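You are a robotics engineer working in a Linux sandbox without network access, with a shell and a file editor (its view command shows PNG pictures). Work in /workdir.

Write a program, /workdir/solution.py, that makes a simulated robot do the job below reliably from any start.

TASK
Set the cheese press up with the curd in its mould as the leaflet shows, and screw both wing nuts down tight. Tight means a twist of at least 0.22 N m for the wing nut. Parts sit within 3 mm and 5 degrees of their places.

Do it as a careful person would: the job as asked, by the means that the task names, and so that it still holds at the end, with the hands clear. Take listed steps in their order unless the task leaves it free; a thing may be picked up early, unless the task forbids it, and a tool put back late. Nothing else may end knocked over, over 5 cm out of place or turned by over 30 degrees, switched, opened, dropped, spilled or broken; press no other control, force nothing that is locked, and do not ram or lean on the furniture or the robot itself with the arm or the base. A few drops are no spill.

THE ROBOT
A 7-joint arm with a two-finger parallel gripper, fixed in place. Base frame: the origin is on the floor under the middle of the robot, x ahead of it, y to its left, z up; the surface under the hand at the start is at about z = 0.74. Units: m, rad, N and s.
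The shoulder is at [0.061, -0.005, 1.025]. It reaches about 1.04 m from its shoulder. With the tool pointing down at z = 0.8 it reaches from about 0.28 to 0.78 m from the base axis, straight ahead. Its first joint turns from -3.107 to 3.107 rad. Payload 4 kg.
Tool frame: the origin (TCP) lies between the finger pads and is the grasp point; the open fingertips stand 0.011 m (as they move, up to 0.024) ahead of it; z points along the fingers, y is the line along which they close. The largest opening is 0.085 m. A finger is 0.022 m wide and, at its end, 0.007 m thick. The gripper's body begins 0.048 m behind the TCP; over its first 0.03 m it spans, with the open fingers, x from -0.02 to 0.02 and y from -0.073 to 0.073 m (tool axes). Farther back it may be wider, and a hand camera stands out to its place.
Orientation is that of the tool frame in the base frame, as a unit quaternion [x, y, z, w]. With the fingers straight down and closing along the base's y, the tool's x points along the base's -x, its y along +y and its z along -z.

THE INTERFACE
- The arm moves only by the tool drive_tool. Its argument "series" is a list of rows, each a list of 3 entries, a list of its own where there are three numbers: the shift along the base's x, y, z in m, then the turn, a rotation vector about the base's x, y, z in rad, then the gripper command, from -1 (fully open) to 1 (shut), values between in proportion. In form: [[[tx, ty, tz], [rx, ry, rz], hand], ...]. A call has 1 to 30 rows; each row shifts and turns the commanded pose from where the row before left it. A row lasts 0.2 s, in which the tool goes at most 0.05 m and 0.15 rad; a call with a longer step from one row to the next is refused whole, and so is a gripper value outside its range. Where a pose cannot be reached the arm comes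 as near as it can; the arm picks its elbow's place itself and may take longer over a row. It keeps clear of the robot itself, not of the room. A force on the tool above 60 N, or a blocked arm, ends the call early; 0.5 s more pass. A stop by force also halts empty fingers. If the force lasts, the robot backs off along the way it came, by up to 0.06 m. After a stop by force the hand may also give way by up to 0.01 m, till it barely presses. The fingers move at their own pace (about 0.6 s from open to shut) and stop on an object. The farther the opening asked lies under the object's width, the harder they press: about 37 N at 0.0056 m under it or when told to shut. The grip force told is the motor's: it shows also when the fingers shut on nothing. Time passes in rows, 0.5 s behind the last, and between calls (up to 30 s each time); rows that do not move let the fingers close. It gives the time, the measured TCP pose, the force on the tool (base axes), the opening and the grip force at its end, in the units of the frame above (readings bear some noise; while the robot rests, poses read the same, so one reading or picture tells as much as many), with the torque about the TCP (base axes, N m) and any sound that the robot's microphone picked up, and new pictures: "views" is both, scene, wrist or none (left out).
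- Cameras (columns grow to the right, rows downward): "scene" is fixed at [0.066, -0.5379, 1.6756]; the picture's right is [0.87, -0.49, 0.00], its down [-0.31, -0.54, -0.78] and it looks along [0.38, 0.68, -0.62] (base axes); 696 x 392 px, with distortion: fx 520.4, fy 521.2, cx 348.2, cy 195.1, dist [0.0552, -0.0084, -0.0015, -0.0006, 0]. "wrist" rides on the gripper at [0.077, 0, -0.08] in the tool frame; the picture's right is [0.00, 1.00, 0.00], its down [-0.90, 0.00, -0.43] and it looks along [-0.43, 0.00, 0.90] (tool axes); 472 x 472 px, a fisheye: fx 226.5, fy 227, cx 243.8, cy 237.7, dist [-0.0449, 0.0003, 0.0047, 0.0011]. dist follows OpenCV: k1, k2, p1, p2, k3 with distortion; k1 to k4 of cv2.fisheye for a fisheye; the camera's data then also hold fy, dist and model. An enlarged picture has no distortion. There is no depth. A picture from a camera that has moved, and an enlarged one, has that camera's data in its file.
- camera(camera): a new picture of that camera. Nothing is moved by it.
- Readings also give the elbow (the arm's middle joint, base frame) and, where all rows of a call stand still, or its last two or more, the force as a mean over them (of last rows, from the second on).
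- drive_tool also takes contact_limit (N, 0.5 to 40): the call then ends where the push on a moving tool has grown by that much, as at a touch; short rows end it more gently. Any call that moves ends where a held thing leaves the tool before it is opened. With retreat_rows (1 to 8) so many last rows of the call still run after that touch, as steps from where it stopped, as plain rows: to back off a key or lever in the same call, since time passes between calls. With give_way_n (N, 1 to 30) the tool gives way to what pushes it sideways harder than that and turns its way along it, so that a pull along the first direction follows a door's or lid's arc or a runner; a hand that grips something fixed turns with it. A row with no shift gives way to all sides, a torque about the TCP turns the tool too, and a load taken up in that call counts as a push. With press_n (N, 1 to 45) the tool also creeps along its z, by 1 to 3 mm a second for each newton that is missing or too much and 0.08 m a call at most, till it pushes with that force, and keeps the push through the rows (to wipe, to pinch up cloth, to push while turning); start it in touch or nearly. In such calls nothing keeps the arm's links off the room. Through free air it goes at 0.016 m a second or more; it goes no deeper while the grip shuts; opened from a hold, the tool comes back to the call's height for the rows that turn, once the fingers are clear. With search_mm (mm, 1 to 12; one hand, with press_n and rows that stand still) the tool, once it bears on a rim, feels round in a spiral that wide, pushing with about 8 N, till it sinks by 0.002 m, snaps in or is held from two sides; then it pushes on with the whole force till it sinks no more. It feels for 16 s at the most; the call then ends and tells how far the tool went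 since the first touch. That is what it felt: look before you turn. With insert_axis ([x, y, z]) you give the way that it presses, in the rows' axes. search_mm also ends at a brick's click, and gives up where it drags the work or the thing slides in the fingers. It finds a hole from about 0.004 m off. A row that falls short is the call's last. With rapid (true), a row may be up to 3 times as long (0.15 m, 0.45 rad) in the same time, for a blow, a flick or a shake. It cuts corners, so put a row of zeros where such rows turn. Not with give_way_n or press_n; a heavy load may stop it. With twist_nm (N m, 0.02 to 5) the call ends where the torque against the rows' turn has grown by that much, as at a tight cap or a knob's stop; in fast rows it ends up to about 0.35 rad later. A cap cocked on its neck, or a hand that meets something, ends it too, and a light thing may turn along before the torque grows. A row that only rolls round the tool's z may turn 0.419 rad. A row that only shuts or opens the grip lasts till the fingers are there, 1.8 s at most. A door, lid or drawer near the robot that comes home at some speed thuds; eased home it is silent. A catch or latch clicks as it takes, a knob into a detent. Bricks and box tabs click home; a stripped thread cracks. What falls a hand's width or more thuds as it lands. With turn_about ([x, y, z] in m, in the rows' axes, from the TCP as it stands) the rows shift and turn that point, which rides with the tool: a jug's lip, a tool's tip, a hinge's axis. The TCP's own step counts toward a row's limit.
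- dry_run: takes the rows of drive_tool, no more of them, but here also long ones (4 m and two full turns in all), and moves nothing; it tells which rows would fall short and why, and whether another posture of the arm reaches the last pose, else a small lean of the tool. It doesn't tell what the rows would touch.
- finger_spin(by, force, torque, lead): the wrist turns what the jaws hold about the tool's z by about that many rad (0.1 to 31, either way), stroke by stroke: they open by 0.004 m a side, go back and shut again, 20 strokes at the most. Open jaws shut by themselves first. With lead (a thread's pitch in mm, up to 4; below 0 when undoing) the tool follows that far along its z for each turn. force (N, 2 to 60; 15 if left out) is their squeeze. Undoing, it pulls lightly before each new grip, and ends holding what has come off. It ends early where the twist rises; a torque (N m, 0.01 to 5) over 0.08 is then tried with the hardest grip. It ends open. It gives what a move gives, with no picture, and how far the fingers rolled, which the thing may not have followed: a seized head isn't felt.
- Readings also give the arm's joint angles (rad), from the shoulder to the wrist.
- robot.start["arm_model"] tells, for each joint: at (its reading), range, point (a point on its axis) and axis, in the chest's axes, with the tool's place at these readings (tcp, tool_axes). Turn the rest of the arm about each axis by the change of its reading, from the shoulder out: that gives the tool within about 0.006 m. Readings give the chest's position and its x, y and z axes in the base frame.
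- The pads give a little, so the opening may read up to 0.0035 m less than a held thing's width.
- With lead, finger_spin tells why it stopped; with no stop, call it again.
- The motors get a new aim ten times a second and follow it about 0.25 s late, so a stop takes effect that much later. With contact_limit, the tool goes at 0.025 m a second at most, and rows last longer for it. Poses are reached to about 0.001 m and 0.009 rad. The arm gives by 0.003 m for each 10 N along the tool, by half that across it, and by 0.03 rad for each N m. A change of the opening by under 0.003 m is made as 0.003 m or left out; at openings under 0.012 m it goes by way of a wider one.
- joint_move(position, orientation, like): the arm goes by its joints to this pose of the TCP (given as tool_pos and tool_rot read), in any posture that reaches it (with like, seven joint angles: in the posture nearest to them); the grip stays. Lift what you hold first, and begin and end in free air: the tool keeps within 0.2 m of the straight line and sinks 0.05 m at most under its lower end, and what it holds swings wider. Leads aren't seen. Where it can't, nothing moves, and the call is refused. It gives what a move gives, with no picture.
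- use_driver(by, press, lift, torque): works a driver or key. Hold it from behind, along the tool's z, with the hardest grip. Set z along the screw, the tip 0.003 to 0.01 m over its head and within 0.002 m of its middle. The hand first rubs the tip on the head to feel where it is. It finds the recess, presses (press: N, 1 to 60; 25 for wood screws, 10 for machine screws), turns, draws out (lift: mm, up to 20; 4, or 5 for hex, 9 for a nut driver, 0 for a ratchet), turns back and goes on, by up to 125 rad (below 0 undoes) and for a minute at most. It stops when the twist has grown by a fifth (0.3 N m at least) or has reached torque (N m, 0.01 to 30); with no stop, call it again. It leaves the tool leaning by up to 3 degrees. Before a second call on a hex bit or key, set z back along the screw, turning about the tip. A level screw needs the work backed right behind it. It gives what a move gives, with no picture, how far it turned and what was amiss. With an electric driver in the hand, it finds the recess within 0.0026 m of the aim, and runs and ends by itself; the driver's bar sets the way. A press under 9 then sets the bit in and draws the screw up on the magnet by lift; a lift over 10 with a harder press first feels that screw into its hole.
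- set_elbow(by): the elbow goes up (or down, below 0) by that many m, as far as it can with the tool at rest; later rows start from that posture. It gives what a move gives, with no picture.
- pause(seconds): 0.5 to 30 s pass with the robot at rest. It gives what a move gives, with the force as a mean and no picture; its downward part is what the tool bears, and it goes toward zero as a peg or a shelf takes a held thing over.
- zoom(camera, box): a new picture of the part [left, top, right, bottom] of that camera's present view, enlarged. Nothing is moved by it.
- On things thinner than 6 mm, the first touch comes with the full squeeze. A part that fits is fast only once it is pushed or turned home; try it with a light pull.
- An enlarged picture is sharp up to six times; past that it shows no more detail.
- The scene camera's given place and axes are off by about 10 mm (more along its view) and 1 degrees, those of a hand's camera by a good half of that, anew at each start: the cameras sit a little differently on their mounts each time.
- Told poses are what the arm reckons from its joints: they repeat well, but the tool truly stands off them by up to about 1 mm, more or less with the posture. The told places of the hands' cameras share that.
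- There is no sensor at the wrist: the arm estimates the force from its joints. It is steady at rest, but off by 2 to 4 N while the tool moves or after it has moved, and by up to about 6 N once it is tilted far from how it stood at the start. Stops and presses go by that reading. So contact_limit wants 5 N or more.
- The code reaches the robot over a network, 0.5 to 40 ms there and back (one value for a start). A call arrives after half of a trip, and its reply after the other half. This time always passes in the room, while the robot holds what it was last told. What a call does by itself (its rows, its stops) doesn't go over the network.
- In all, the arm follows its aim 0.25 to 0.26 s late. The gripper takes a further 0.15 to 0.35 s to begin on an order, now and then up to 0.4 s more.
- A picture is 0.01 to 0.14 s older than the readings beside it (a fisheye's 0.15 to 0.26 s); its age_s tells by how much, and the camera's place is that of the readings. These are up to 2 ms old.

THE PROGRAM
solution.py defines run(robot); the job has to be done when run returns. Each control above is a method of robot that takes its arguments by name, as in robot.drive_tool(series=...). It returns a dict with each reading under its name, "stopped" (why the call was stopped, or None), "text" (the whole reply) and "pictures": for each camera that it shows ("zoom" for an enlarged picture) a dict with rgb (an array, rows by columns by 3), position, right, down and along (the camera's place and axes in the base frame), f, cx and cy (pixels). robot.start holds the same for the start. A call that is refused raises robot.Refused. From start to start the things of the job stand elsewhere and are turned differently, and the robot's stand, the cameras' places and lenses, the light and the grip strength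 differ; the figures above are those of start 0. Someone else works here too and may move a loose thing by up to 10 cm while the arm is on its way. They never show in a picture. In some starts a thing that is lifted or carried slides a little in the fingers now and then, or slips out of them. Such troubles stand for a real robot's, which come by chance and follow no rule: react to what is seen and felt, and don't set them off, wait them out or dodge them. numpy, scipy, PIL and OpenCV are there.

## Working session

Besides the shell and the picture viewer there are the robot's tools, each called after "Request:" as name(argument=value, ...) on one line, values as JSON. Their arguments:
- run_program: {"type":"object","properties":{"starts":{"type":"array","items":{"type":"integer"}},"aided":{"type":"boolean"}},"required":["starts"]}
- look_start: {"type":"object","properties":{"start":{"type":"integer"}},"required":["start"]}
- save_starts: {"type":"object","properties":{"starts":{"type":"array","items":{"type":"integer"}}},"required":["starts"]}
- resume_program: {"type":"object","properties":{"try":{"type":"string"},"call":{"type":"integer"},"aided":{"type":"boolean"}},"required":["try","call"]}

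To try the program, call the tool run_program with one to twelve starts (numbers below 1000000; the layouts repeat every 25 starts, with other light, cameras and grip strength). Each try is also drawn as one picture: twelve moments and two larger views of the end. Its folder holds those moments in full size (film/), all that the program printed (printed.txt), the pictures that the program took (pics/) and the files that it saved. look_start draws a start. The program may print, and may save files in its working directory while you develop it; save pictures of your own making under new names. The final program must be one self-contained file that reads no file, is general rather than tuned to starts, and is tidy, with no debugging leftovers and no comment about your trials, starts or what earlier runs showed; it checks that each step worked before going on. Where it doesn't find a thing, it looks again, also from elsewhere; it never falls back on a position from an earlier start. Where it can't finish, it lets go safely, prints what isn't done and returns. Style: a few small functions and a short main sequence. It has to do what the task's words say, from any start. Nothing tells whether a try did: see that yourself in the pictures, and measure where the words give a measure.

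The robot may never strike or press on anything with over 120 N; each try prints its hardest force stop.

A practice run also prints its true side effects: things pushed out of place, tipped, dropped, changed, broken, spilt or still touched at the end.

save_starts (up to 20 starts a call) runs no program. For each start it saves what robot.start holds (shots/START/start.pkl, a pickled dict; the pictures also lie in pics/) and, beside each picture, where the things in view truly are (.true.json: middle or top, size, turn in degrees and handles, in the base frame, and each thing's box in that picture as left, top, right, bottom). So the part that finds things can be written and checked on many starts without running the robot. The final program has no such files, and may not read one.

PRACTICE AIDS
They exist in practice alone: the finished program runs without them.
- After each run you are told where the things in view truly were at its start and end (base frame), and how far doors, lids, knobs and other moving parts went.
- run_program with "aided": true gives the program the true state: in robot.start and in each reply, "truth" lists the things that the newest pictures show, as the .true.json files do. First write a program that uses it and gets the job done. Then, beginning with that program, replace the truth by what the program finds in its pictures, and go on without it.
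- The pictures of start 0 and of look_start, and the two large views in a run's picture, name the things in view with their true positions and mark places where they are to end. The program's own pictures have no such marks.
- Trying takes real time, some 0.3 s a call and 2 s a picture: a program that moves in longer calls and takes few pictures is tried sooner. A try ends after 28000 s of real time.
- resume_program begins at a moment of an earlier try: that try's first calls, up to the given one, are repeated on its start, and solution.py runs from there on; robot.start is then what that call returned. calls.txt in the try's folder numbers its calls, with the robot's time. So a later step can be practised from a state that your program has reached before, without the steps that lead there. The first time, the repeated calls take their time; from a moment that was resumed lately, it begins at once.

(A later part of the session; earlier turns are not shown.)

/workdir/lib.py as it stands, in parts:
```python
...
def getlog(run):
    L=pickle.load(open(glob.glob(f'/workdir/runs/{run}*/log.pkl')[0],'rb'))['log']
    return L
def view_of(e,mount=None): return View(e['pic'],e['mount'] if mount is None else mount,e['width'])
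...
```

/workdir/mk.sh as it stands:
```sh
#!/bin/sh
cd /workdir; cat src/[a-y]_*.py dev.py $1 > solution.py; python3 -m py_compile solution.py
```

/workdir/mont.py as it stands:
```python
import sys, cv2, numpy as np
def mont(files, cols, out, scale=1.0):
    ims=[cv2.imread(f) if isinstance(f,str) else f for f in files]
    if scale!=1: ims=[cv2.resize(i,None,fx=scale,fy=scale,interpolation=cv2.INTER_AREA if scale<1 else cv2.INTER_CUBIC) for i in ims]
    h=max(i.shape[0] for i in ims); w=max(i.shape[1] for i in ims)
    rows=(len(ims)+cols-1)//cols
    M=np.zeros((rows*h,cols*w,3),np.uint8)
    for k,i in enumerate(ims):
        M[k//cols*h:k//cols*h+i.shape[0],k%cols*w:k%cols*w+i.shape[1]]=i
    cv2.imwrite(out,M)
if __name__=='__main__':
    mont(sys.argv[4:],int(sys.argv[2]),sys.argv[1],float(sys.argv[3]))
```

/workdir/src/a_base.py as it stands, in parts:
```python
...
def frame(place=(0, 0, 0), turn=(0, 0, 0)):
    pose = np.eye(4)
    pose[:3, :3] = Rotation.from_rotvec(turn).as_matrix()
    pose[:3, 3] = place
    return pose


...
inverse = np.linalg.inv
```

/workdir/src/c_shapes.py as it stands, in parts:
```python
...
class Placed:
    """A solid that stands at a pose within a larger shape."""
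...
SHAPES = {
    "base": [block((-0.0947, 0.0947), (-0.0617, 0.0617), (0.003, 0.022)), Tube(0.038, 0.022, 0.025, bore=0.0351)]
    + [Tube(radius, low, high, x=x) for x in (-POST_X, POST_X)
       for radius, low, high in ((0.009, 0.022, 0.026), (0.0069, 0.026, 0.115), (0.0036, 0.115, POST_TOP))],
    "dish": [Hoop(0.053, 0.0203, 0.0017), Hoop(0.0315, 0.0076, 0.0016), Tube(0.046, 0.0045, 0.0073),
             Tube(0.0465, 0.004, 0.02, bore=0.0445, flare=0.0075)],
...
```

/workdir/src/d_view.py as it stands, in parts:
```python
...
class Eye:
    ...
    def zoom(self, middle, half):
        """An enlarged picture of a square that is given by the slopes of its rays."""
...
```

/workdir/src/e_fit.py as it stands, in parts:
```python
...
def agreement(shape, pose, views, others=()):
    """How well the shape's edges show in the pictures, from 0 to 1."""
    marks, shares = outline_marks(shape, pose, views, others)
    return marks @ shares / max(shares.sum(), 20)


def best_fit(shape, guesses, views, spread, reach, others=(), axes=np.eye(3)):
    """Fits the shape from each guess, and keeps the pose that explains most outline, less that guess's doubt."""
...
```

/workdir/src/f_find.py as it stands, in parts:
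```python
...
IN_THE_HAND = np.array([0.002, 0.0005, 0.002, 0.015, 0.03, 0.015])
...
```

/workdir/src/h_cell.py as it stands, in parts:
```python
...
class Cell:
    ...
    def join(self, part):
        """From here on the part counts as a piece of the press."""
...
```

View /workdir/pics/m.png

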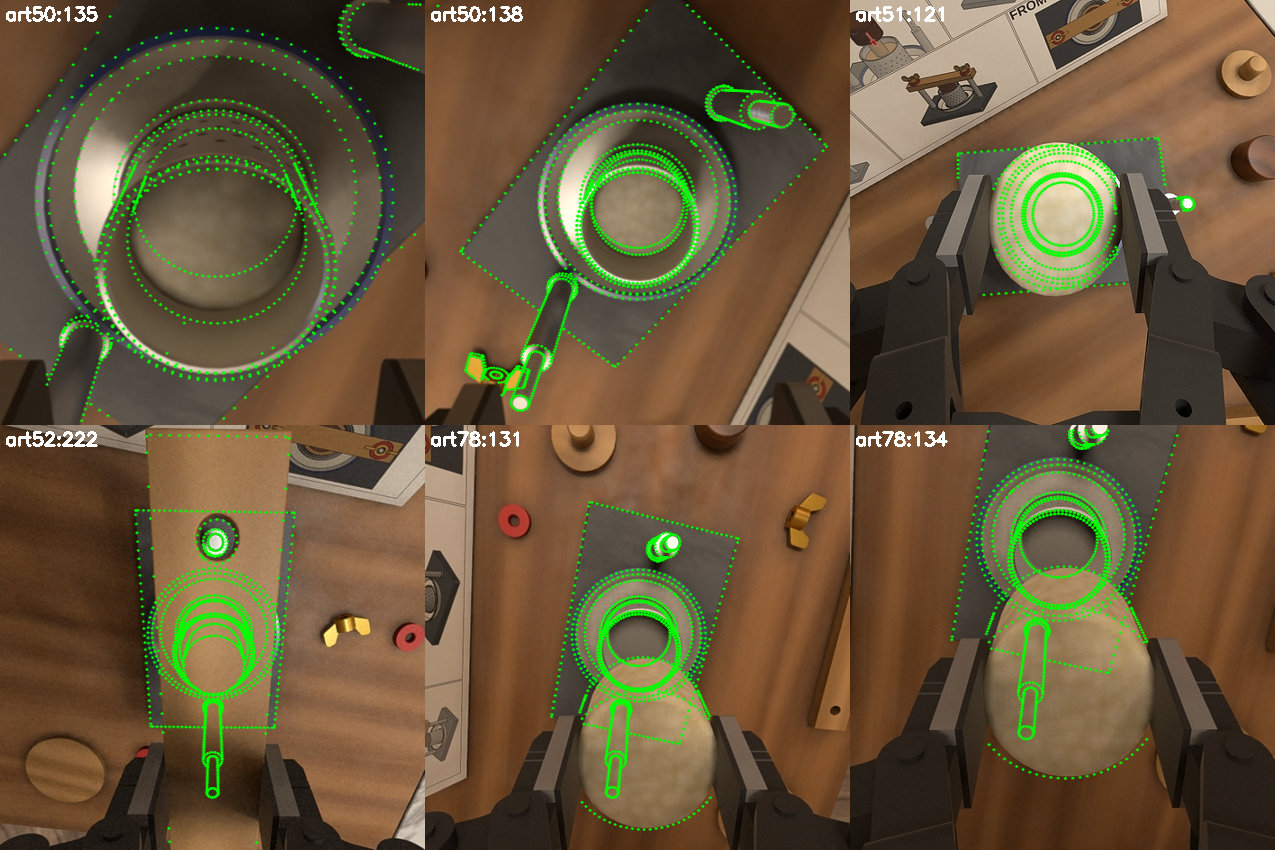

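```bash
cd /workdir && sed -n '/^ 8[0-9]/,/^110/p' runs/029_start78/log.txt | cut -c1-250 | head -30; cat > x_probe.py <<'E'
def run(robot):
    def show(tag,r): print(tag,r['width'],r['gripper_force'],r['stopped'])
    def go(dz,op,n=1,**k): return robot.drive_tool(series=[[[0,0,dz],[0,0,0],1-2*op/.085]]*n,**k)
    for op in (.046,.043,.041,.040,.039,.038):
        go(0,.07); show(op,go(0,op)); show(' ',robot.pause(seconds=2))
    show('up',go(.03,.038,4)); robot.camera(camera='wrist'); show('down',go(-.03,.038,4)); go(0,.07); go(.03,.07,2)
    robot.zoom(camera='wrist',box=[170,150,320,300])
E
./mk.sh x_probe.py
```

```text
 84   hold 0.67 slid [1.3 0.1 0.4] [-0.   0.7  0. ] err [ 0.2 -1.3 -0.2] tilt 1/0
 84   took w 57.2 g 22.2 [ 0.9  1.2  0.2  0.7 -0.4  1.2 -2. ]
 88   press 0.76
 91   hold 0.62 slid [ 0.3 -0.1 -0.2] [-0.1  0.5  0. ] err [ 0.7 -0.   0.3] tilt 0/1
 91   line 0.75 [  -0.9    0.2 -161.3] [-0.   0.3  0.1]
 95   hold 0.70 slid [ 0.5 -0.1  0.1] [ 0.1  0.3 -0. ] err [1.3 0.6 0.3] tilt 1/1
 95   line 0.69 [ -0.8  -0.  -12.6] [-0.3  0.5  0.1]
101   hold 0.67 slid [-1.4  0.1  0.2] [-0.1 -1.7  0. ] err [1.2 1.1 0.2] tilt 2/3
101   line 0.61 [ -0.3   0.6 -12.1] [ 1.  -1.4  0. ]
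105   put 10/9 [ 0.5  0.9 -0.2  1.1  0.1  1.3  0.1]
110   seat 0.90 [-1.7  0.9  0.5] tilt 0.3 err [-0.4 -0.5  0.5] tilt 0/0 press err [-0.9 -0.9 -0. ] tilt 0/0
```

Request:
resume_program(try="029_start78", call=120, aided=true)

```text
start 78: the program ran to its end; ended at 245 s after 24 calls; force stops 0; side effects: press curd broken; picture: runs/030_start78/film.png
truly, at the start (base frame, m): press base middle [0.538, 0.273, 0.816], turned -95.0 degrees; whey dish middle [0.722, 0.544, 0.751], turned 171.0 degrees; cheese mould middle [0.527, 0.547, 0.77], turned 35.0 degrees; curd middle [0.408, 0.247, 0.759], turned -4.0 degrees; follower disc middle [0.602, 0.125, 0.758], turned -12.0 degrees; pusher block middle [0.498, 0.098, 0.758], turned -154.0 degrees; press bar middle [0.347, 0.247, 0.749], turned 92.0 degrees; thick washer middle [0.654, 0.195, 0.744], turned -173.0 degrees; thick washer middle [0.446, 0.024, 0.744], turned 180.0 degrees; wing nut middle [0.414, 0.16, 0.748], turned -100.0 degrees; wing nut middle [0.542, 0.03, 0.748], turned -133.0 degrees; cheese press leaflet middle [0.786, 0.24, 0.873], turned -90.0 degrees; tea towel middle [0.52, -0.157, 0.76], its own corners [[0.36, -0.169, 0.741], [0.51, -0.219, 0.741], [0.615, -0.072, 0.741], [0.563, -0.111, 0.768]], 20% lying open; curd board middle [0.383, 0.45, 0.744], turned 90.0 degrees
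truly, at the end (base frame, m): press base middle [0.538, 0.273, 0.816], turned -95.0 degrees; whey dish middle [0.537, 0.272, 0.773], turned 108.0 degrees; cheese mould middle [0.537, 0.271, 0.799], turned 149.0 degrees; curd middle [0.408, 0.247, 0.759], turned -3.0 degrees; follower disc middle [0.602, 0.125, 0.758], turned -12.0 degrees; pusher block middle [0.498, 0.098, 0.758], turned -154.0 degrees; press bar middle [0.347, 0.247, 0.749], turned 92.0 degrees; thick washer middle [0.654, 0.195, 0.744], turned -173.0 degrees; thick washer middle [0.446, 0.024, 0.744], turned 180.0 degrees; wing nut middle [0.414, 0.16, 0.748], turned -100.0 degrees; wing nut middle [0.542, 0.03, 0.748], turned -133.0 degrees; curd board middle [0.383, 0.45, 0.744], turned 90.0 degrees; cheese press leaflet middle [0.786, 0.24, 0.873], turned -90.0 degrees; tea towel middle [0.52, -0.157, 0.76], its own corners [[0.36, -0.169, 0.741], [0.51, -0.219, 0.741], [0.615, -0.072, 0.741], [0.563, -0.111, 0.768]], 20% lying open
0.046 0.0448 1.7 None
  0.0448 1.4 None
0.043 0.0435 2.5 None
  0.0435 2.8 None
0.041 0.0365 17.8 None
  0.0416 1.4 None
0.04 0.0409 2.2 stopped in row 1: the held thing left the tool; the commanded pose is now the measured one
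  0.0409 2.6 None
0.039 0.0395 3.5 None
  0.0401 4.0 None
0.038 0.0391 5.0 None
  0.0391 4.6 None
up 0.0388 4.1 None
down 0.0391 4.6 None
```

```bash
cd /workdir && cat > x_probe.py <<'E'
def run(robot):
    def go(dz,op,n=1,**k): return robot.drive_tool(series=[[[0,0,dz],[0,0,0],1-2*op/.085]]*n,**k)
    go(.03,.07,3); out=[]
    for k in range(40):
        go(0,.07); t=robot.pause(seconds=1.5)['time']; r=go(0,.041); r2=robot.pause(seconds=1); out.append('%.1f/%.1f(%.1f)'%(r['width']*1e3,r2['width']*1e3,r['time']-t))
    print(' '.join(out)); out=[]
    for k in range(30):
        go(0,.07); robot.pause(seconds=1.5); go(0,.05); t=robot.pause(seconds=1)['time']; r=go(0,.041); r2=robot.pause(seconds=1); out.append('%.1f/%.1f(%.1f)'%(r['width']*1e3,r2['width']*1e3,r['time']-t))
    print(' '.join(out)); out=[]
    for k in range(20):
        t=go(0,.07)['time'];  r=go(0,.041); r2=robot.pause(seconds=1); out.append('%.1f/%.1f(%.1f)'%(r['width']*1e3,r2['width']*1e3,r['time']-t))
    print(' '.join(out)); out=[]
E
./mk.sh x_probe.py
```

```text
(no output)
```

Request:
resume_program(try="029_start78", call=120, aided=true)

```text
start 78: the program ran to its end; ended at 785 s after 401 calls; force stops 0; side effects: none; picture: runs/031_start78/film.png
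truly, at the start (base frame, m): press base middle [0.538, 0.273, 0.816], turned -95.0 degrees; whey dish middle [0.722, 0.544, 0.751], turned 171.0 degrees; cheese mould middle [0.527, 0.547, 0.77], turned 35.0 degrees; curd middle [0.408, 0.247, 0.759], turned -4.0 degrees; follower disc middle [0.602, 0.125, 0.758], turned -12.0 degrees; pusher block middle [0.498, 0.098, 0.758], turned -154.0 degrees; press bar middle [0.347, 0.247, 0.749], turned 92.0 degrees; thick washer middle [0.654, 0.195, 0.744], turned -173.0 degrees; thick washer middle [0.446, 0.024, 0.744], turned 180.0 degrees; wing nut middle [0.414, 0.16, 0.748], turned -100.0 degrees; wing nut middle [0.542, 0.03, 0.748], turned -133.0 degrees; cheese press leaflet middle [0.786, 0.24, 0.873], turned -90.0 degrees; tea towel middle [0.52, -0.157, 0.76], its own corners [[0.36, -0.169, 0.741], [0.51, -0.219, 0.741], [0.615, -0.072, 0.741], [0.563, -0.111, 0.768]], 20% lying open; curd board middle [0.383, 0.45, 0.744], turned 90.0 degrees
truly, at the end (base frame, m): press base middle [0.538, 0.273, 0.816], turned -95.0 degrees; whey dish middle [0.537, 0.272, 0.773], turned 108.0 degrees; cheese mould middle [0.537, 0.271, 0.799], turned 149.0 degrees; curd middle [0.408, 0.247, 0.759], turned -4.0 degrees; follower disc middle [0.602, 0.125, 0.758], turned -12.0 degrees; pusher block middle [0.498, 0.098, 0.758], turned -154.0 degrees; press bar middle [0.347, 0.247, 0.749], turned 92.0 degrees; thick washer middle [0.654, 0.195, 0.744], turned -173.0 degrees; thick washer middle [0.446, 0.024, 0.744], turned 180.0 degrees; wing nut middle [0.414, 0.16, 0.748], turned -100.0 degrees; wing nut middle [0.542, 0.03, 0.748], turned -133.0 degrees; curd board middle [0.383, 0.45, 0.744], turned 90.0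 degrees; cheese press leaflet middle [0.786, 0.24, 0.873], turned -90.0 degrees; tea towel middle [0.52, -0.157, 0.76], its own corners [[0.36, -0.169, 0.741], [0.51, -0.219, 0.741], [0.615, -0.072, 0.741], [0.563, -0.111, 0.768]], 20% lying open
41.6/41.6(1.4) 41.6/41.6(1.1) 41.6/41.6(1.2) 41.6/41.6(1.1) 41.6/41.6(1.1) 41.6/41.6(1.2) 41.6/41.6(1.1) 41.6/41.6(1.1) 41.6/41.6(1.2) 41.6/41.6(1.3) 41.6/41.6(1.1) 41.6/41.6(1.4) 41.6/41.6(1.3) 41.6/41.6(1.4) 41.6/41.6(1.2) 41.6/41.6(1.1) 41.6/41.6(1.4) 41.6/41.6(1.3) 41.6/41.6(1.1) 41.6/41.6(1.4) 41.6/41.6(1.1) 41.6/41.6(1.3) 41.6/41.6(1.2) 41.6/41.6(1.3) 41.6/41.6(1.2) 41.6/41.6(1.1) 41.6/41.6(1.3) 41.6/41.6(1.2) 41.6/41.6(1.1) 41.6/41.6(1.3) 41.6/41.6(1.2) 41.6/41.6(1.3) 41.6/41.6(1.3) 41.6/41.6(1.3) 41.6/41.6(1.1) 41.6/41.6(1.4) 41.6/41.6(1.2) 41.6/41.6(1.3) 41.6/41.6(1.2) 41.6/41.6(1.1)
41.6/41.6(1.1) 41.2/41.2(1.1) 41.2/41.2(1.1) 41.2/41.2(1.1) 41.2/41.2(1.1) 41.2/41.2(1.1) 41.2/41.2(1.1) 41.2/41.2(1.1) 41.2/41.2(1.1) 41.2/41.2(1.1) 41.2/41.2(0.9) 41.2/41.2(0.9) 41.2/41.2(1.1) 41.2/41.2(1.1) 41.2/41.2(1.2) 41.2/41.2(1.2) 41.2/41.2(1.2) 41.2/41.2(1.2) 41.2/41.2(1.2) 41.2/41.2(1.2) 41.2/41.2(1.0) 41.2/41.2(1.1) 41.2/41.2(1.2) 41.2/41.2(0.9) 41.2/41.2(0.9) 41.2/41.2(1.1) 41.2/41.2(1.1) 41.2/41.2(1.1) 41.2/41.2(1.1) 41.2/41.2(1.1)
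41.2/41.2(1.1) 41.2/41.2(1.3) 41.2/41.2(1.3) 41.2/41.2(1.1) 41.2/41.2(1.1) 41.2/41.2(1.1) 41.2/41.2(1.3) 41.2/41.2(1.1) 41.2/41.2(1.3) 41.2/41.2(1.1) 41.2/41.2(1.1) 41.2/41.2(1.1) 41.2/41.2(1.1) 41.2/41.2(1.1) 41.2/41.2(1.3) 41.2/41.2(1.1) 41.2/41.2(1.3) 41.2/41.2(1.1) 41.2/41.2(1.2) 41.2/41.2(1.4)
```

```bash
cd /workdir && cat > x_probe.py <<'E'
def run(robot):
    def go(dz,op,n=1,**k): return robot.drive_tool(series=[[[0,0,dz],[0,0,0],1-2*op/.085]]*n,**k)
    for op in (.043,.041):
      out=[]
      for k in range(25):
        go(0,.07); t=robot.pause(seconds=1.5)['time']; r=go(0,op); r2=robot.pause(seconds=1); out.append('%.1f %.1f/%.1f %.1f(%.1f%s)'%(r['width']*1e3,r['gripper_force'],r2['width']*1e3,r2['gripper_force'],r['time']-t,'S' if r['stopped'] else ''))
      print('  '.join(out))
    go(0,.07); go(.03,.07,2)
E
./mk.sh x_probe.py
```

```text
(no output)
```

Request:
resume_program(try="029_start78", call=120, aided=true)

```text
start 78: the program ran to its end; ended at 514 s after 202 calls; force stops 0; side effects: press curd broken; picture: runs/032_start78/film.png
truly, at the start (base frame, m): press base middle [0.538, 0.273, 0.816], turned -95.0 degrees; whey dish middle [0.722, 0.544, 0.751], turned 171.0 degrees; cheese mould middle [0.527, 0.547, 0.77], turned 35.0 degrees; curd middle [0.408, 0.247, 0.759], turned -4.0 degrees; follower disc middle [0.602, 0.125, 0.758], turned -12.0 degrees; pusher block middle [0.498, 0.098, 0.758], turned -154.0 degrees; press bar middle [0.347, 0.247, 0.749], turned 92.0 degrees; thick washer middle [0.654, 0.195, 0.744], turned -173.0 degrees; thick washer middle [0.446, 0.024, 0.744], turned 180.0 degrees; wing nut middle [0.414, 0.16, 0.748], turned -100.0 degrees; wing nut middle [0.542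, 0.03, 0.748], turned -133.0 degrees; cheese press leaflet middle [0.786, 0.24, 0.873], turned -90.0 degrees; tea towel middle [0.52, -0.157, 0.76], its own corners [[0.36, -0.169, 0.741], [0.51, -0.219, 0.741], [0.615, -0.072, 0.741], [0.563, -0.111, 0.768]], 20% lying open; curd board middle [0.383, 0.45, 0.744], turned 90.0 degrees
truly, at the end (base frame, m): press base middle [0.538, 0.273, 0.816], turned -95.0 degrees; whey dish middle [0.537, 0.272, 0.773], turned 108.0 degrees; cheese mould middle [0.537, 0.271, 0.799], turned 149.0 degrees; curd middle [0.408, 0.248, 0.759], turned -3.0 degrees; follower disc middle [0.602, 0.125, 0.758], turned -12.0 degrees; pusher block middle [0.498, 0.098, 0.758], turned -154.0 degrees; press bar middle [0.347, 0.247, 0.749], turned 92.0 degrees; thick washer middle [0.654, 0.195, 0.744], turned -173.0 degrees; thick washer middle [0.446, 0.024, 0.744], turned 180.0 degrees; wing nut middle [0.414, 0.16, 0.748], turned -100.0 degrees; wing nut middle [0.542, 0.03, 0.748], turned -133.0 degrees; curd board middle [0.383, 0.45, 0.744], turned 90.0 degrees; cheese press leaflet middle [0.786, 0.24, 0.873], turned -90.0 degrees; tea towel middle [0.52, -0.157, 0.76], its own corners [[0.36, -0.169, 0.741], [0.51, -0.219, 0.741], [0.615, -0.072, 0.741], [0.563, -0.111, 0.768]], 20% lying open
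41.6 21.2/43.1 0.4(1.4)  43.1 1.0/43.5 0.3(1.6)  42.4 3.2/42.4 1.9(1.1)  43.5 0.4/43.5 1.4(1.2)  42.0 2.3/42.0 1.8(1.3)  43.1 1.2/43.1 0.9(1.3)  43.5 1.0/43.5 1.0(1.2)  41.2 27.7/43.1 0.8(1.1)  43.5 0.6/43.5 1.1(1.3)  43.1 0.3/43.1 0.7(2.1S)  43.5 0.3/43.5 0.6(1.1)  42.0 1.8/42.0 2.4(1.6)  43.1 1.1/43.1 1.5(1.1)  43.1 1.3/43.1 1.2(1.2)  44.1 0.1/43.1 0.0(1.7)  43.5 1.0/43.5 0.6(1.2)  36.5 12.3/44.8 0.6(1.2)  43.1 0.8/43.1 0.5(2.0S)  43.5 0.4/43.1 1.2(1.3)  42.0 1.8/42.0 2.0(1.1)  43.1 0.7/43.1 0.7(1.2)  43.1 0.7/43.1 0.2(1.1)  52.8 0.1/43.1 0.4(1.8S)  42.0 2.1/42.0 1.4(1.1)  43.1 0.8/43.1 0.7(1.2)
41.6 2.3/41.6 1.7(1.2)  41.2 2.5/41.2 2.5(1.5)  41.6 2.5/41.6 2.1(1.2)  41.2 2.1/41.2 1.7(1.5)  41.2 0.1/42.0 1.2(2.0)  41.6 2.1/41.6 1.6(1.1)  41.2 3.3/40.9 2.5(1.1)  41.6 2.4/41.6 1.9(1.1)  41.2 3.3/40.9 2.4(1.1)  41.6 2.2/41.6 2.2(1.2)  41.6 2.2/41.6 2.4(1.8S)  41.2 2.0/41.2 2.3(1.2)  41.6 1.5/43.5 0.0(1.1)  41.6 1.8/41.6 1.8(1.1)  41.2 2.3/41.2 1.2(1.2)  41.6 2.1/41.6 1.6(1.1)  40.5 3.1/40.5 2.1(1.1)  41.2 1.9/41.2 1.8(2.0S)  41.2 0.2/41.2 1.6(1.8)  41.6 1.2/41.6 1.6(1.3)  41.2 1.6/41.2 1.2(1.2)  41.6 1.7/41.6 1.2(1.1)  40.9 2.0/40.9 2.4(1.1)  41.2 1.5/41.2 1.6(1.2)  41.6 1.6/41.6 1.2(1.1)
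```

```bash
cd /workdir && cat > x_probe.py <<'E'
def run(robot):
    def go(dz,op,n=1,**k): return robot.drive_tool(series=[[[0,0,dz],[0,0,0],1-2*op/.085]]*n,**k)
    out=[]
    for k in range(30):
        go(0,.07); robot.pause(seconds=1.5); s=''
        for op in (.052,.0485,.045,.0415):
            t=robot.pause(seconds=.5)['time']; r=go(0,op); s+='%.1f/%.0f%s%s '%(r['width']*1e3,r['gripper_force'],'L' if r['time']-t>1.45 else '','S' if r['stopped'] else '')
        r2=robot.pause(seconds=1); out.append(s+'%.1f/%.1f'%(r2['width']*1e3,r2['gripper_force']))
    print(' | '.join(out))
    go(0,.07); go(.03,.07,2)
E
./mk.sh x_probe.py
```

```text
(no output)
```

Request:
resume_program(try="029_start78", call=120, aided=true)

```text
start 78: the program ran to its end; ended at 624 s after 332 calls; force stops 0; side effects: press curd broken; picture: runs/033_start78/film.png
truly, at the start (base frame, m): press base middle [0.538, 0.273, 0.816], turned -95.0 degrees; whey dish middle [0.722, 0.544, 0.751], turned 171.0 degrees; cheese mould middle [0.527, 0.547, 0.77], turned 35.0 degrees; curd middle [0.408, 0.247, 0.759], turned -4.0 degrees; follower disc middle [0.602, 0.125, 0.758], turned -12.0 degrees; pusher block middle [0.498, 0.098, 0.758], turned -154.0 degrees; press bar middle [0.347, 0.247, 0.749], turned 92.0 degrees; thick washer middle [0.654, 0.195, 0.744], turned -173.0 degrees; thick washer middle [0.446, 0.024, 0.744], turned 180.0 degrees; wing nut middle [0.414, 0.16, 0.748], turned -100.0 degrees; wing nut middle [0.542, 0.03, 0.748], turned -133.0 degrees; cheese press leaflet middle [0.786, 0.24, 0.873], turned -90.0 degrees; tea towel middle [0.52, -0.157, 0.76], its own corners [[0.36, -0.169, 0.741], [0.51, -0.219, 0.741],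 [0.615, -0.072, 0.741], [0.563, -0.111, 0.768]], 20% lying open; curd board middle [0.383, 0.45, 0.744], turned 90.0 degrees
truly, at the end (base frame, m): press base middle [0.538, 0.273, 0.816], turned -95.0 degrees; whey dish middle [0.537, 0.272, 0.773], turned 108.0 degrees; cheese mould middle [0.537, 0.271, 0.799], turned 149.0 degrees; curd middle [0.407, 0.247, 0.759], turned -3.0 degrees; follower disc middle [0.602, 0.125, 0.758], turned -12.0 degrees; pusher block middle [0.498, 0.098, 0.758], turned -154.0 degrees; press bar middle [0.347, 0.247, 0.749], turned 92.0 degrees; thick washer middle [0.654, 0.195, 0.744], turned -173.0 degrees; thick washer middle [0.446, 0.024, 0.744], turned 180.0 degrees; wing nut middle [0.414, 0.16, 0.748], turned -100.0 degrees; wing nut middle [0.542, 0.03, 0.748], turned -133.0 degrees; curd board middle [0.383, 0.45, 0.744], turned 90.0 degrees; cheese press leaflet middle [0.786, 0.24, 0.873], turned -90.0 degrees; tea towel middle [0.52, -0.157, 0.76], its own corners [[0.36, -0.169, 0.741], [0.51, -0.219, 0.741], [0.615, -0.072, 0.741], [0.563, -0.111, 0.768]], 20% lying open
52.4/0 48.5/0 45.2/2 42.4/4 42.4/4.3 | 52.1/0 49.2/0 45.6/1 42.0/4 42.0/4.1 | 52.8/0 48.8/0 45.2/1 42.0/1LS 41.6/1.1 | 52.4/0 48.5/0 45.6/0 42.0/1 42.0/0.4 | 52.1/0 48.8/0 44.8/0 40.9/2 40.9/1.6 | 52.1/0 48.8/0 44.8/0 35.5/14 42.0/0.8 | 52.1/0 48.8/0 44.8/0 35.2/13 42.0/0.5 | 51.7/0 48.8/0 44.8/0 39.1/4 41.6/1.3 | 52.8/0 48.8/0 44.8/0 42.0/1 42.0/0.8 | 52.1/0 48.8/0 44.8/0 35.2/13 41.6/1.0 | 51.7/0 48.8/0 44.8/0 49.2/2LS 41.6/1.0 | 51.7/0 48.8/0 44.8/0 35.2/12 42.0/0.6 | 51.7/0 48.8/0 44.8/0 51.1/1 41.6/1.4 | 52.8/0 48.8/0 44.8/0 42.0/1 42.0/0.6 | 52.1/0 48.8/0 44.8/0 40.9/1 40.9/1.7 | 52.8/0 48.8/0 44.8/0 42.0/1 42.0/1.5 | 52.1/0 48.8/0 44.8/0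 35.2/12 42.0/1.0 | 52.1/0 48.8/0 44.8/0 35.2/12 41.6/0.9 | 51.7/0 48.8/0 44.8/0 42.0/1 42.0/1.1 | 52.1/0 48.8/0 44.8/0 39.5/0 42.0/0.3 | 51.7/0 48.8/0 44.8/0 51.1/1 41.6/1.3 | 52.4/0 48.5/0 45.6/0 42.0/1 42.0/1.2 | 51.7/0 48.8/0 44.8/0 51.7/0 42.4/0.7 | 52.4/0 48.5/0 45.2/0 41.6/1 41.6/1.7 | 52.4/0 48.5/0 45.6/0 42.0/2 42.0/0.5 | 52.1/0 48.8/0 44.8/0 40.5/2 40.5/2.5 | 52.4/0 48.5/0 45.2/0 41.6/1 41.6/0.7 | 52.4/0 48.5/0 45.6/0 42.0/1 42.0/0.9 | 51.7/0 48.8/0 44.8/0 40.1/2 40.1/2.4 | 52.1/0 49.2/0 45.2/0 40.9/2 40.9/1.8
```

```bash
cd /workdir && grep -h 'took' runs/029_start5[012]/log.txt | awk '$4>40 && $4<47' | cut -c1-40 | head -5; grep '^15[0-9]\|^16[0-9]' runs/029_start51/log.txt | cut -c1-150; cat > x_probe.py <<'E'
def run(robot):
    def go(dz,op,n=1,**k): return robot.drive_tool(series=[[[0,0,dz],[0,0,0],1-2*op/.085]]*n,**k)
    def f(r,t=None): return '%.1f/%.1f%s%s '%(r['width']*1e3,r['gripper_force'],'L' if t and r['time']-t>1.45 else '','S' if r['stopped'] else '')
    out=[]; op=.0455; z0=robot.start['tool_pos'][2]
    for k in range(30):
        go(0,.07); t=robot.pause(seconds=1.5)['time']; s=f(go(0,op),t)+f(robot.pause(seconds=2))
        r=go(.01,op); s+=f(r); r=go(0.0,op,5);  s+=f(r); r=go(z0-r['tool_pos'][2],op); s+=f(r)
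        out.append(s)
    print('| '.join(out))
    go(0,.07); go(.03,.07,2)
E
./mk.sh x_probe.py
```

```text
117   took w 44.0 g 3.6 [ 0.9  1.3  0.4 
117   took w 44.5 g 2.2 [ 0.7  1.3 -0.1 
118   took w 44.1 g 1.3 [ 1.3  1.   0.3 
152    STOP drive_tool stopped in row 5: the held thing left the tool; the commanded pose is now the measured one [1.9, -0.7, -2.3] [0.13, 0.22, -0.17
154   hold 0.59 slid [1.6 0.1 1.3] [-0.4 -1.  -0.3] err [ 3.  -1.5 -8.7] tilt 1/2
166 !! sight_press the press is not where it was 0.59 base 0.54 []
```

Request:
resume_program(try="029_start78", call=120, aided=true)

```text
start 78: the program ran to its end; ended at 513 s after 212 calls; force stops 0; side effects: none; picture: runs/034_start78/film.png
truly, at the start (base frame, m): press base middle [0.538, 0.273, 0.816], turned -95.0 degrees; whey dish middle [0.722, 0.544, 0.751], turned 171.0 degrees; cheese mould middle [0.527, 0.547, 0.77], turned 35.0 degrees; curd middle [0.408, 0.247, 0.759], turned -4.0 degrees; follower disc middle [0.602, 0.125, 0.758], turned -12.0 degrees; pusher block middle [0.498, 0.098, 0.758], turned -154.0 degrees; press bar middle [0.347, 0.247, 0.749], turned 92.0 degrees; thick washer middle [0.654, 0.195, 0.744], turned -173.0 degrees; thick washer middle [0.446, 0.024, 0.744], turned 180.0 degrees; wing nut middle [0.414, 0.16, 0.748], turned -100.0 degrees; wing nut middle [0.542, 0.03, 0.748], turned -133.0 degrees; cheese press leaflet middle [0.786, 0.24, 0.873], turned -90.0 degrees; tea towel middle [0.52, -0.157, 0.76], its own corners [[0.36, -0.169, 0.741], [0.51, -0.219, 0.741], [0.615, -0.072, 0.741], [0.563, -0.111, 0.768]], 20% lying open; curd board middle [0.383, 0.45, 0.744], turned 90.0 degrees
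truly, at the end (base frame, m): press base middle [0.538, 0.273, 0.816], turned -95.0 degrees; whey dish middle [0.537, 0.272, 0.773], turned 108.0 degrees; cheese mould middle [0.537, 0.271, 0.799], turned 149.0 degrees; curd middle [0.409, 0.244, 0.759], turned -3.0 degrees; follower disc middle [0.602, 0.125, 0.758], turned -12.0 degrees; pusher block middle [0.498, 0.098, 0.758], turned -154.0 degrees; press bar middle [0.347, 0.247, 0.749], turned 92.0 degrees; thick washer middle [0.654, 0.195, 0.744], turned -173.0 degrees; thick washer middle [0.446, 0.024, 0.744], turned 180.0 degrees; wing nut middle [0.414, 0.16, 0.748], turned -100.0 degrees; wing nut middle [0.542, 0.03, 0.748], turned -133.0 degrees; curd board middle [0.383, 0.45, 0.744], turned 90.0 degrees; cheese press leaflet middle [0.786, 0.24, 0.873], turned -90.0 degrees; tea towel middle [0.52, -0.157, 0.76], its own corners [[0.36, -0.169, 0.741], [0.51, -0.219, 0.741], [0.615, -0.072, 0.741], [0.563, -0.111, 0.768]], 20% lying open
46.0/1.2 46.0/1.4 46.0/0.7 46.0/0.9 46.0/1.4 | 54.3/2.2LS 46.0/0.7 46.0/1.2 46.0/1.4 46.0/0.7 | 44.5/2.2 44.5/2.4 44.5/1.3 44.5/2.1 44.5/2.0S | 45.6/0.7 45.6/0.8 45.6/0.8 45.6/0.8 45.6/1.9 | 46.0/1.9 46.0/1.3 46.0/0.8 46.0/1.1 46.0/0.7 | 50.7/3.0LS 46.0/0.8 46.7/3.7 46.0/1.2 46.4/2.4S | 45.6/1.5 45.6/0.9 45.6/1.0 45.6/1.0 45.6/1.4 | 46.0/1.0 46.0/0.8 46.0/1.1 46.0/0.6 46.0/0.6S | 44.5/2.1 44.5/2.3 44.5/1.5 44.5/1.8 44.5/1.7 | 45.6/1.4 45.6/1.4 45.6/1.1 45.6/1.0 45.6/1.1 | 46.0/1.0 46.0/1.2 46.0/0.7 46.0/0.4 46.0/1.0 | 44.8/3.7 44.5/2.5 44.5/2.0 44.5/1.4 44.5/1.6 | 45.6/1.7 45.6/0.8 45.6/1.0 45.6/0.8 45.6/1.5 | 46.0/0.9 46.0/0.7 46.0/1.1 46.0/1.0 46.0/0.3 | 44.8/2.4 44.8/1.5 44.8/1.8 44.8/1.1 44.8/1.3S | 46.0/1.3 46.0/1.0 46.0/1.1 46.0/0.7 46.0/1.0S | 46.4/3.1LS 46.0/0.6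 46.0/0.6 46.0/0.4 46.0/1.8 | 44.8/1.8 44.8/1.6 44.8/1.8 44.8/1.3 44.8/1.4 | 55.3/0.0LS 45.6/1.1 45.6/0.8 45.6/1.3 45.6/0.2 | 46.0/1.1 46.0/1.4 46.0/1.0 46.0/1.1 46.0/1.1 | 44.8/1.7L 44.8/1.8 44.8/1.1 44.8/1.5 44.8/2.6 | 38.8/9.9L 46.0/0.7 46.0/0.8S 46.0/0.6 46.0/1.5 | 44.5/1.6 44.5/2.2 44.5/1.5 44.5/1.6 44.5/2.4 | 45.6/0.9 45.6/0.9 45.6/0.6 45.6/0.6 45.6/0.7 | 45.6/1.1 45.6/0.7 45.6/0.5S 45.6/0.8 46.0/1.5 | 44.5/1.6 44.5/2.1 45.6/0.5 44.1/1.6S 44.5/3.2 | 45.6/0.7 45.6/1.3 45.6/0.8S 45.6/0.7 46.0/2.0 | 44.5/2.5 44.1/1.8 44.1/1.9 44.1/1.8 44.5/2.8 | 45.6/1.3 45.6/0.7 45.6/1.2 45.6/0.8 45.6/1.5 | 46.0/0.9 45.6/0.4 45.6/0.8 46.0/0.8S 46.0/2.3
```

```bash
cd /workdir && cat > x_probe.py <<'E'
def run(robot):
    import time
    def go(dz,op,n=1,**k): return robot.drive_tool(series=[[[0,0,dz],[0,0,0],1-2*op/.085]]*n,**k)
    def trace(op,n):
        s=[]
        for i in range(n):
            r=robot.dry_run(series=[[[0,0,0],[0,0,0],1-2*op/.085]]); s.append((r['time'],r['width']*1e3,r['gripper_force'])); time.sleep(.07)
        return np.array(s)
    op=.0455
    for k in range(24):
        go(-.0002,.06); t=robot.pause(seconds=1.5)['time']; r=go(.0002,op); s=trace(op,30)
        if k==0: print(s[:,0]-t)
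        if np.ptp(s[2:,1])>.9 or k<2: print(k,' '.join('%.0f/%.0f'%(w,g) for _,w,g in s[:24]))
        else: print(k,'%.1f %.1f %.1f+-%.1f'%(s[0,1],s[-1,1],s[:,2].mean(),s[:,2].std()),end='; ')
    go(0,.07); go(.03,.07,2)
E
./mk.sh x_probe.py
```

```text
(no output)
```

Request:
resume_program(try="029_start78", call=120, aided=true)

```text
start 78: the program crashed; ended at 213 s after 4 calls; force stops 0; side effects: press curd is still touched; picture: runs/035_start78/film.png
truly, at the start (base frame, m): press base middle [0.538, 0.273, 0.816], turned -95.0 degrees; whey dish middle [0.722, 0.544, 0.751], turned 171.0 degrees; cheese mould middle [0.527, 0.547, 0.77], turned 35.0 degrees; curd middle [0.408, 0.247, 0.759], turned -4.0 degrees; follower disc middle [0.602, 0.125, 0.758], turned -12.0 degrees; pusher block middle [0.498, 0.098, 0.758], turned -154.0 degrees; press bar middle [0.347, 0.247, 0.749], turned 92.0 degrees; thick washer middle [0.654, 0.195, 0.744], turned -173.0 degrees; thick washer middle [0.446, 0.024, 0.744], turned 180.0 degrees; wing nut middle [0.414, 0.16, 0.748], turned -100.0 degrees; wing nut middle [0.542, 0.03, 0.748], turned -133.0 degrees; cheese press leaflet middle [0.786, 0.24, 0.873], turned -90.0 degrees; tea towel middle [0.52, -0.157, 0.76], its own corners [[0.36, -0.169, 0.741], [0.51, -0.219, 0.741], [0.615, -0.072, 0.741], [0.563, -0.111, 0.768]], 20% lying open; curd board middle [0.383, 0.45, 0.744], turned 90.0 degrees
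truly, at the end (base frame, m): press base middle [0.538, 0.273, 0.816], turned -95.0 degrees; whey dish middle [0.537, 0.272, 0.773], turned 108.0 degrees; cheese mould middle [0.537, 0.271, 0.799], turned 149.0 degrees; curd middle [0.408, 0.247, 0.759], turned -4.0 degrees; follower disc middle [0.602, 0.125, 0.758], turned -12.0 degrees; pusher block middle [0.498, 0.098, 0.758], turned -154.0 degrees; press bar middle [0.347, 0.247, 0.749], turned 92.0 degrees; thick washer middle [0.654, 0.195, 0.744], turned -173.0 degrees; thick washer middle [0.446, 0.024, 0.744], turned 180.0 degrees; wing nut middle [0.414, 0.16, 0.748], turned -100.0 degrees; wing nut middle [0.542, 0.03, 0.748], turned -133.0 degrees; curd board middle [0.383, 0.45, 0.744], turned 90.0 degrees; cheese press leaflet middle [0.786, 0.24, 0.873], turned -90.0 degrees; tea towel middle [0.52, -0.157, 0.76], its own corners [[0.36, -0.169, 0.741], [0.51, -0.219, 0.741], [0.615, -0.072, 0.741], [0.563, -0.111, 0.768]], 20% lying open
Traceback (most recent call last):
  File "solution.py", line 1326, in run
    go(-.0002,.06); t=robot.pause(seconds=1.5)['time']; r=go(.0002,op); s=trace(op,30)
                                                                          ~~~~~^^^^^^^
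  File "solution.py", line 1322, in trace
    r=robot.dry_run(series=[[[0,0,0],[0,0,0],1-2*op/.085]]); s.append((r['time'],r['width']*1e3,r['gripper_force'])); time.sleep(.07)
                                                                       ~^^^^^^^^
KeyError: 'time'
```

```bash
cd /workdir && cat > x_probe.py <<'E'
def run(robot):
    def go(dz,op,n=1,dx=0,**k): return robot.drive_tool(series=[[[dx,0,dz],[0,0,0],1-2*op/.085]]*n,**k)
    def f(r): return '%.1f/%.1f%s'%(r['width']*1e3,r['gripper_force'],'S' if r['stopped'] else '')
    p0=np.array(robot.start['tool_pos'])
    def home(op,dz=0):
        for _ in range(3):
            d=p0+dz*Z-robot.pause(seconds=.5)['tool_pos']; r=robot.drive_tool(series=[[list(d/2),[0,0,0],1-2*op/.085]]*2)
            if not r['stopped']: return r
    for op in (.0465,.0455,.0445,.0435):
      for k in range(4):
        go(0,.07); home(.07); robot.pause(seconds=1.5); a=f(go(0,op)); b=f(robot.pause(seconds=3)); home(op,.012); R=[]
        for i in range(12):
            R.append(go(0,op,5,dx=.004*(-1)**i)); R.append(robot.pause(seconds=1))
        W=np.array([r['width'] for r in R])*1e3
        z=[t for t in robot.zoom(camera='wrist',box=[170,150,320,300])['truth'] if t['name']=='curd'][0]['centre'][2]
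        print(op,a,b,'w %.1f-%.1f'%(W.min(),W.max()),'g %.1f'%np.median([r['gripper_force'] for r in R]),'S',[i for i,r in enumerate(R) if r['stopped']],'up %.0f'%((z-.759)*1e3)); home(op,.001)
    go(0,.07); go(.03,.07,2)
E
./mk.sh x_probe.py
```

```text
(no output)
```

Request:
resume_program(try="029_start78", call=120, aided=true)

```text
start 78: the program ran to its end; ended at 1035 s after 566 calls; force stops 1, the hardest at 60 N; side effects: none; picture: runs/036_start78/film.png
truly, at the start (base frame, m): press base middle [0.538, 0.273, 0.816], turned -95.0 degrees; whey dish middle [0.722, 0.544, 0.751], turned 171.0 degrees; cheese mould middle [0.527, 0.547, 0.77], turned 35.0 degrees; curd middle [0.408, 0.247, 0.759], turned -4.0 degrees; follower disc middle [0.602, 0.125, 0.758], turned -12.0 degrees; pusher block middle [0.498, 0.098, 0.758], turned -154.0 degrees; press bar middle [0.347, 0.247, 0.749], turned 92.0 degrees; thick washer middle [0.654, 0.195, 0.744], turned -173.0 degrees; thick washer middle [0.446, 0.024, 0.744], turned 180.0 degrees; wing nut middle [0.414, 0.16, 0.748], turned -100.0 degrees; wing nut middle [0.542, 0.03, 0.748], turned -133.0 degrees; cheese press leaflet middle [0.786, 0.24, 0.873], turned -90.0 degrees; tea towel middle [0.52, -0.157, 0.76], its own corners [[0.36, -0.169, 0.741], [0.51, -0.219, 0.741], [0.615, -0.072, 0.741], [0.563, -0.111, 0.768]], 20% lying open; curd board middle [0.383, 0.45, 0.744], turned 90.0 degrees
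truly, at the end (base frame, m): press base middle [0.538, 0.273, 0.816], turned -95.0 degrees; whey dish middle [0.537, 0.272, 0.773], turned 108.0 degrees; cheese mould middle [0.537, 0.271, 0.799], turned 149.0 degrees; curd middle [0.401, 0.252, 0.759], turned -154.0 degrees; follower disc middle [0.602, 0.125, 0.758], turned -12.0 degrees; pusher block middle [0.498, 0.098, 0.758], turned -154.0 degrees; press bar middle [0.347, 0.247, 0.749], turned 92.0 degrees; thick washer middle [0.654, 0.195, 0.744], turned -173.0 degrees; thick washer middle [0.446, 0.024, 0.744], turned 180.0 degrees; wing nut middle [0.414, 0.16, 0.748], turned -100.0 degrees; wing nut middle [0.542, 0.03, 0.748], turned -133.0 degrees; curd board middle [0.383, 0.45, 0.744], turned 90.0 degrees; cheese press leaflet middle [0.786, 0.24, 0.873], turned -90.0 degrees; tea towel middle [0.52, -0.157, 0.76], its own corners [[0.36, -0.169, 0.741], [0.51, -0.219, 0.741], [0.615, -0.072, 0.741], [0.563, -0.111, 0.768]], 20% lying open
0.0465 46.7/0.9 46.7/1.0 w 46.4-46.7 g 0.2 S [] up 0
0.0465 45.2/1.6 45.2/0.9 w 45.2-45.2 g 1.4 S [] up 11
0.0465 45.2/2.3 45.2/1.5 w 45.2-45.2 g 1.4 S [] up 11
0.0465 47.1/1.3 47.1/1.6 w 46.7-47.1 g 0.2 S [] up 0
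0.0455 45.6/1.6 45.6/1.4 w 45.6-45.6 g 1.1 S [] up 11
0.0455 46.0/1.6 46.0/1.0 w 46.0-46.0 g 0.9 S [] up 11
0.0455 55.7/0.0S 45.6/0.5 w 45.2-45.6 g 0.2 S [] up 0
0.0455 46.0/1.7 46.0/0.6 w 46.0-46.0 g 0.9 S [] up 20
0.0445 44.8/0.1S 44.8/0.6 w 44.8-44.8 g 0.4 S [] up 0
0.0445 44.8/1.4 44.8/1.3 w 44.8-44.8 g 1.2 S [] up 12
0.0445 44.8/1.4 44.8/1.1 w 44.8-44.8 g 1.0 S [] up 12
0.0445 48.8/0.1 44.8/0.7 w 44.8-44.8 g 0.9 S [] up 12
0.0435 46.4/2.4 43.5/1.0 w 43.5-43.5 g 0.9 S [] up 11
0.0435 44.1/1.0 44.1/1.3 w 44.1-44.1 g 0.8 S [] up 12
0.0435 42.4/3.1 42.4/2.7 w 40.9-46.0 g 0.3 S [0] up 0
0.0435 44.5/2.0 44.5/2.0 w 44.5-44.5 g 1.8 S [] up 18
```

```bash
cd /workdir && cat > t17.py <<'E'
from lib import *
rows=[]
for r in ('023','029_start50','029_start51','029_start52','029_start78'):
    L=getlog(r); es=[e for e in L if e['held'] and e['held'][0]=='curd' and ('check_hold' in ' '.join(e['stack']) or 'line_up' in ' '.join(e['stack']))]
    h0=es[0]['held'][1]
    for e in es[:2]:
        v=view_of(e); pose=v.tool@h0; out=[]
        for sx,sy in ((1,1),(1,.955),(1,.92),(1.02,.92),(1.04,.92),(.98,.92),(1,.89)):
            c=inverse(v.tool)@pose
            S=inverse(pose)@v.tool@frame(c[:3,3])@np.diag([1,sy,1,1])@frame(-c[:3,3])@inverse(v.tool)@pose
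            xdir=np.cross(S[:3,:3]@0*Z+(inverse(pose)@v.tool)[:3,1],Z); S[:3,:3]+=(sx-1)*np.outer(xdir,xdir)
            shape=[Placed(s,S) for s in SHAPES['curd']]
            P=best_fit(shape,[(0,pose)],[v],IN_THE_HAND,.0018,[],v.tool[:3,:3])
            out.append('%.2f %s'%(agreement(shape,P,[v]),np.round((inverse(v.tool)@P-h0)[[0,2],3]*1e3,1)))
        print(r[-3:],e['n'],'%.1f'%(e['width']*1e3),' | '.join(out))
E
python3 t17.py; RAW=1 python3 ov2.py 3 029_start50:117 029_start51:117 029_start52:118
```

```text
Traceback (most recent call last):
  File "/workdir/t17.py", line 11, in <module>
    xdir=np.cross(S[:3,:3]@0*Z+(inverse(pose)@v.tool)[:3,1],Z); S[:3,:3]+=(sx-1)*np.outer(xdir,xdir)
                  ~~~~~~~~^~
ValueError: matmul: Input operand 1 does not have enough dimensions (has 0, gufunc core with signature (n?,k),(k,m?)->(n?,m?) requires 1)
```

View /workdir/pics/m.png

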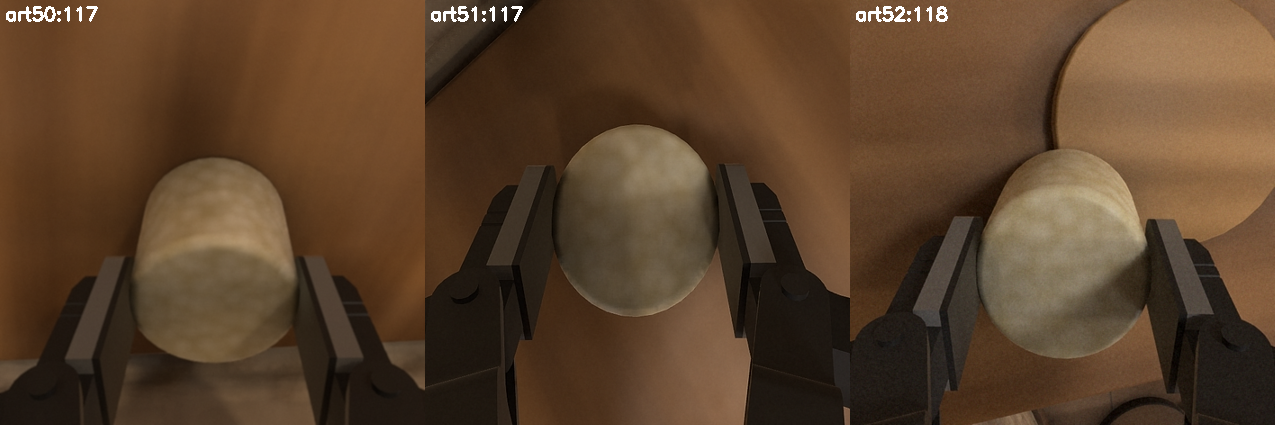

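```bash
cd /workdir && sed -i 's/S\[:3,:3\]@0\*Z+//' t17.py && sed -i 's/((1,1),(1,.955),(1,.92),(1.02,.92),(1.04,.92),(.98,.92),(1,.89))/((1,1),(1,.92),(1.02,.92),(1,.89),(1.02,.89),(1,.86),(1.03,.86))/' t17.py && python3 t17.py
```

```text
023 115 44.0 0.71 [-3.7  3. ] | 0.77 [-0.3  0.4] | 0.68 [-0.1  0.9] | 0.63 [ 2.1 -1.2] | 0.58 [ 2.1 -0.8] | 0.49 [ 1.4 -0.8] | 0.48 [ 1.  -0.3]
023 120 44.0 0.46 [-2.2  2.1] | 0.64 [-1.3  0.7] | 0.46 [-0.4  0.8] | 0.45 [ 0.2 -0.3] | 0.40 [ 1.5 -1. ] | 0.35 [ 0.7 -0.3] | 0.31 [0.1 0.7]
t50 117 44.0 0.79 [-5.5  5.1] | 0.70 [-1.1  0.9] | 0.68 [-0.9  1.1] | 0.62 [ 1.6 -1.5] | 0.61 [ 1.6 -1.2] | 0.63 [ 3.8 -3.6] | 0.61 [ 3.8 -3.3]
t50 125 44.0 0.28 [ 1.3 -0.6] | 0.42 [-0.1  0.3] | 0.40 [ 1.1 -0.6] | 0.41 [ 0.9 -0.8] | 0.42 [ 1.3 -0.9] | 0.39 [ 2.8 -2.7] | 0.37 [ 2.4 -2. ]
t51 117 44.5 0.60 [-1.2  1.4] | 0.93 [-0.7  0.7] | 0.86 [-1.8  2. ] | 0.76 [ 0.1 -0.1] | 0.72 [-1.3  1.6] | 0.68 [ 0.1 -0.2] | 0.70 [-1.7  2. ]
t51 154 44.1 0.59 [-2.4  2.4] | 0.92 [-2.4  2.5] | 0.90 [-3.3  3.7] | 0.86 [-1.4  1.4] | 0.74 [-2.1  1.8] | 0.85 [-1.   0.7] | 0.61 [-1.4  0.2]
t52 118 44.1 0.60 [-4.   2.3] | 0.84 [-2.4  0.7] | 0.74 [-2.   1.3] | 0.69 [ 0.  -0.9] | 0.66 [ 0.  -0.3] | 0.60 [ 1.8 -2.5] | 0.55 [ 0.8 -1.6]
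t52 126 44.1 0.42 [-3.4  1.8] | 0.68 [-2.7  0.6] | 0.46 [-2.3  1.1] | 0.43 [-0.1 -1.3] | 0.47 [-0.4 -0.8] | 0.40 [ 1.5 -3. ] | 0.33 [ 1.3 -2. ]
t78 123 43.5 0.59 [-2.2  1.2] | 0.87 [-1.5  0.3] | 0.72 [-1.1  0.8] | 0.70 [ 0.5 -1.2] | 0.62 [ 1.2 -1. ] | 0.62 [ 0.2 -1.1] | 0.49 [ 2.4 -2.4]
t78 126 43.5 0.52 [-2.1  1. ] | 0.80 [-1.6  0.3] | 0.75 [-2.   1.2] | 0.70 [-0.7 -0.8] | 0.47 [ 0.8 -1.1] | 0.58 [-0.7 -0.8] | 0.46 [ 2.4 -2.5]
```

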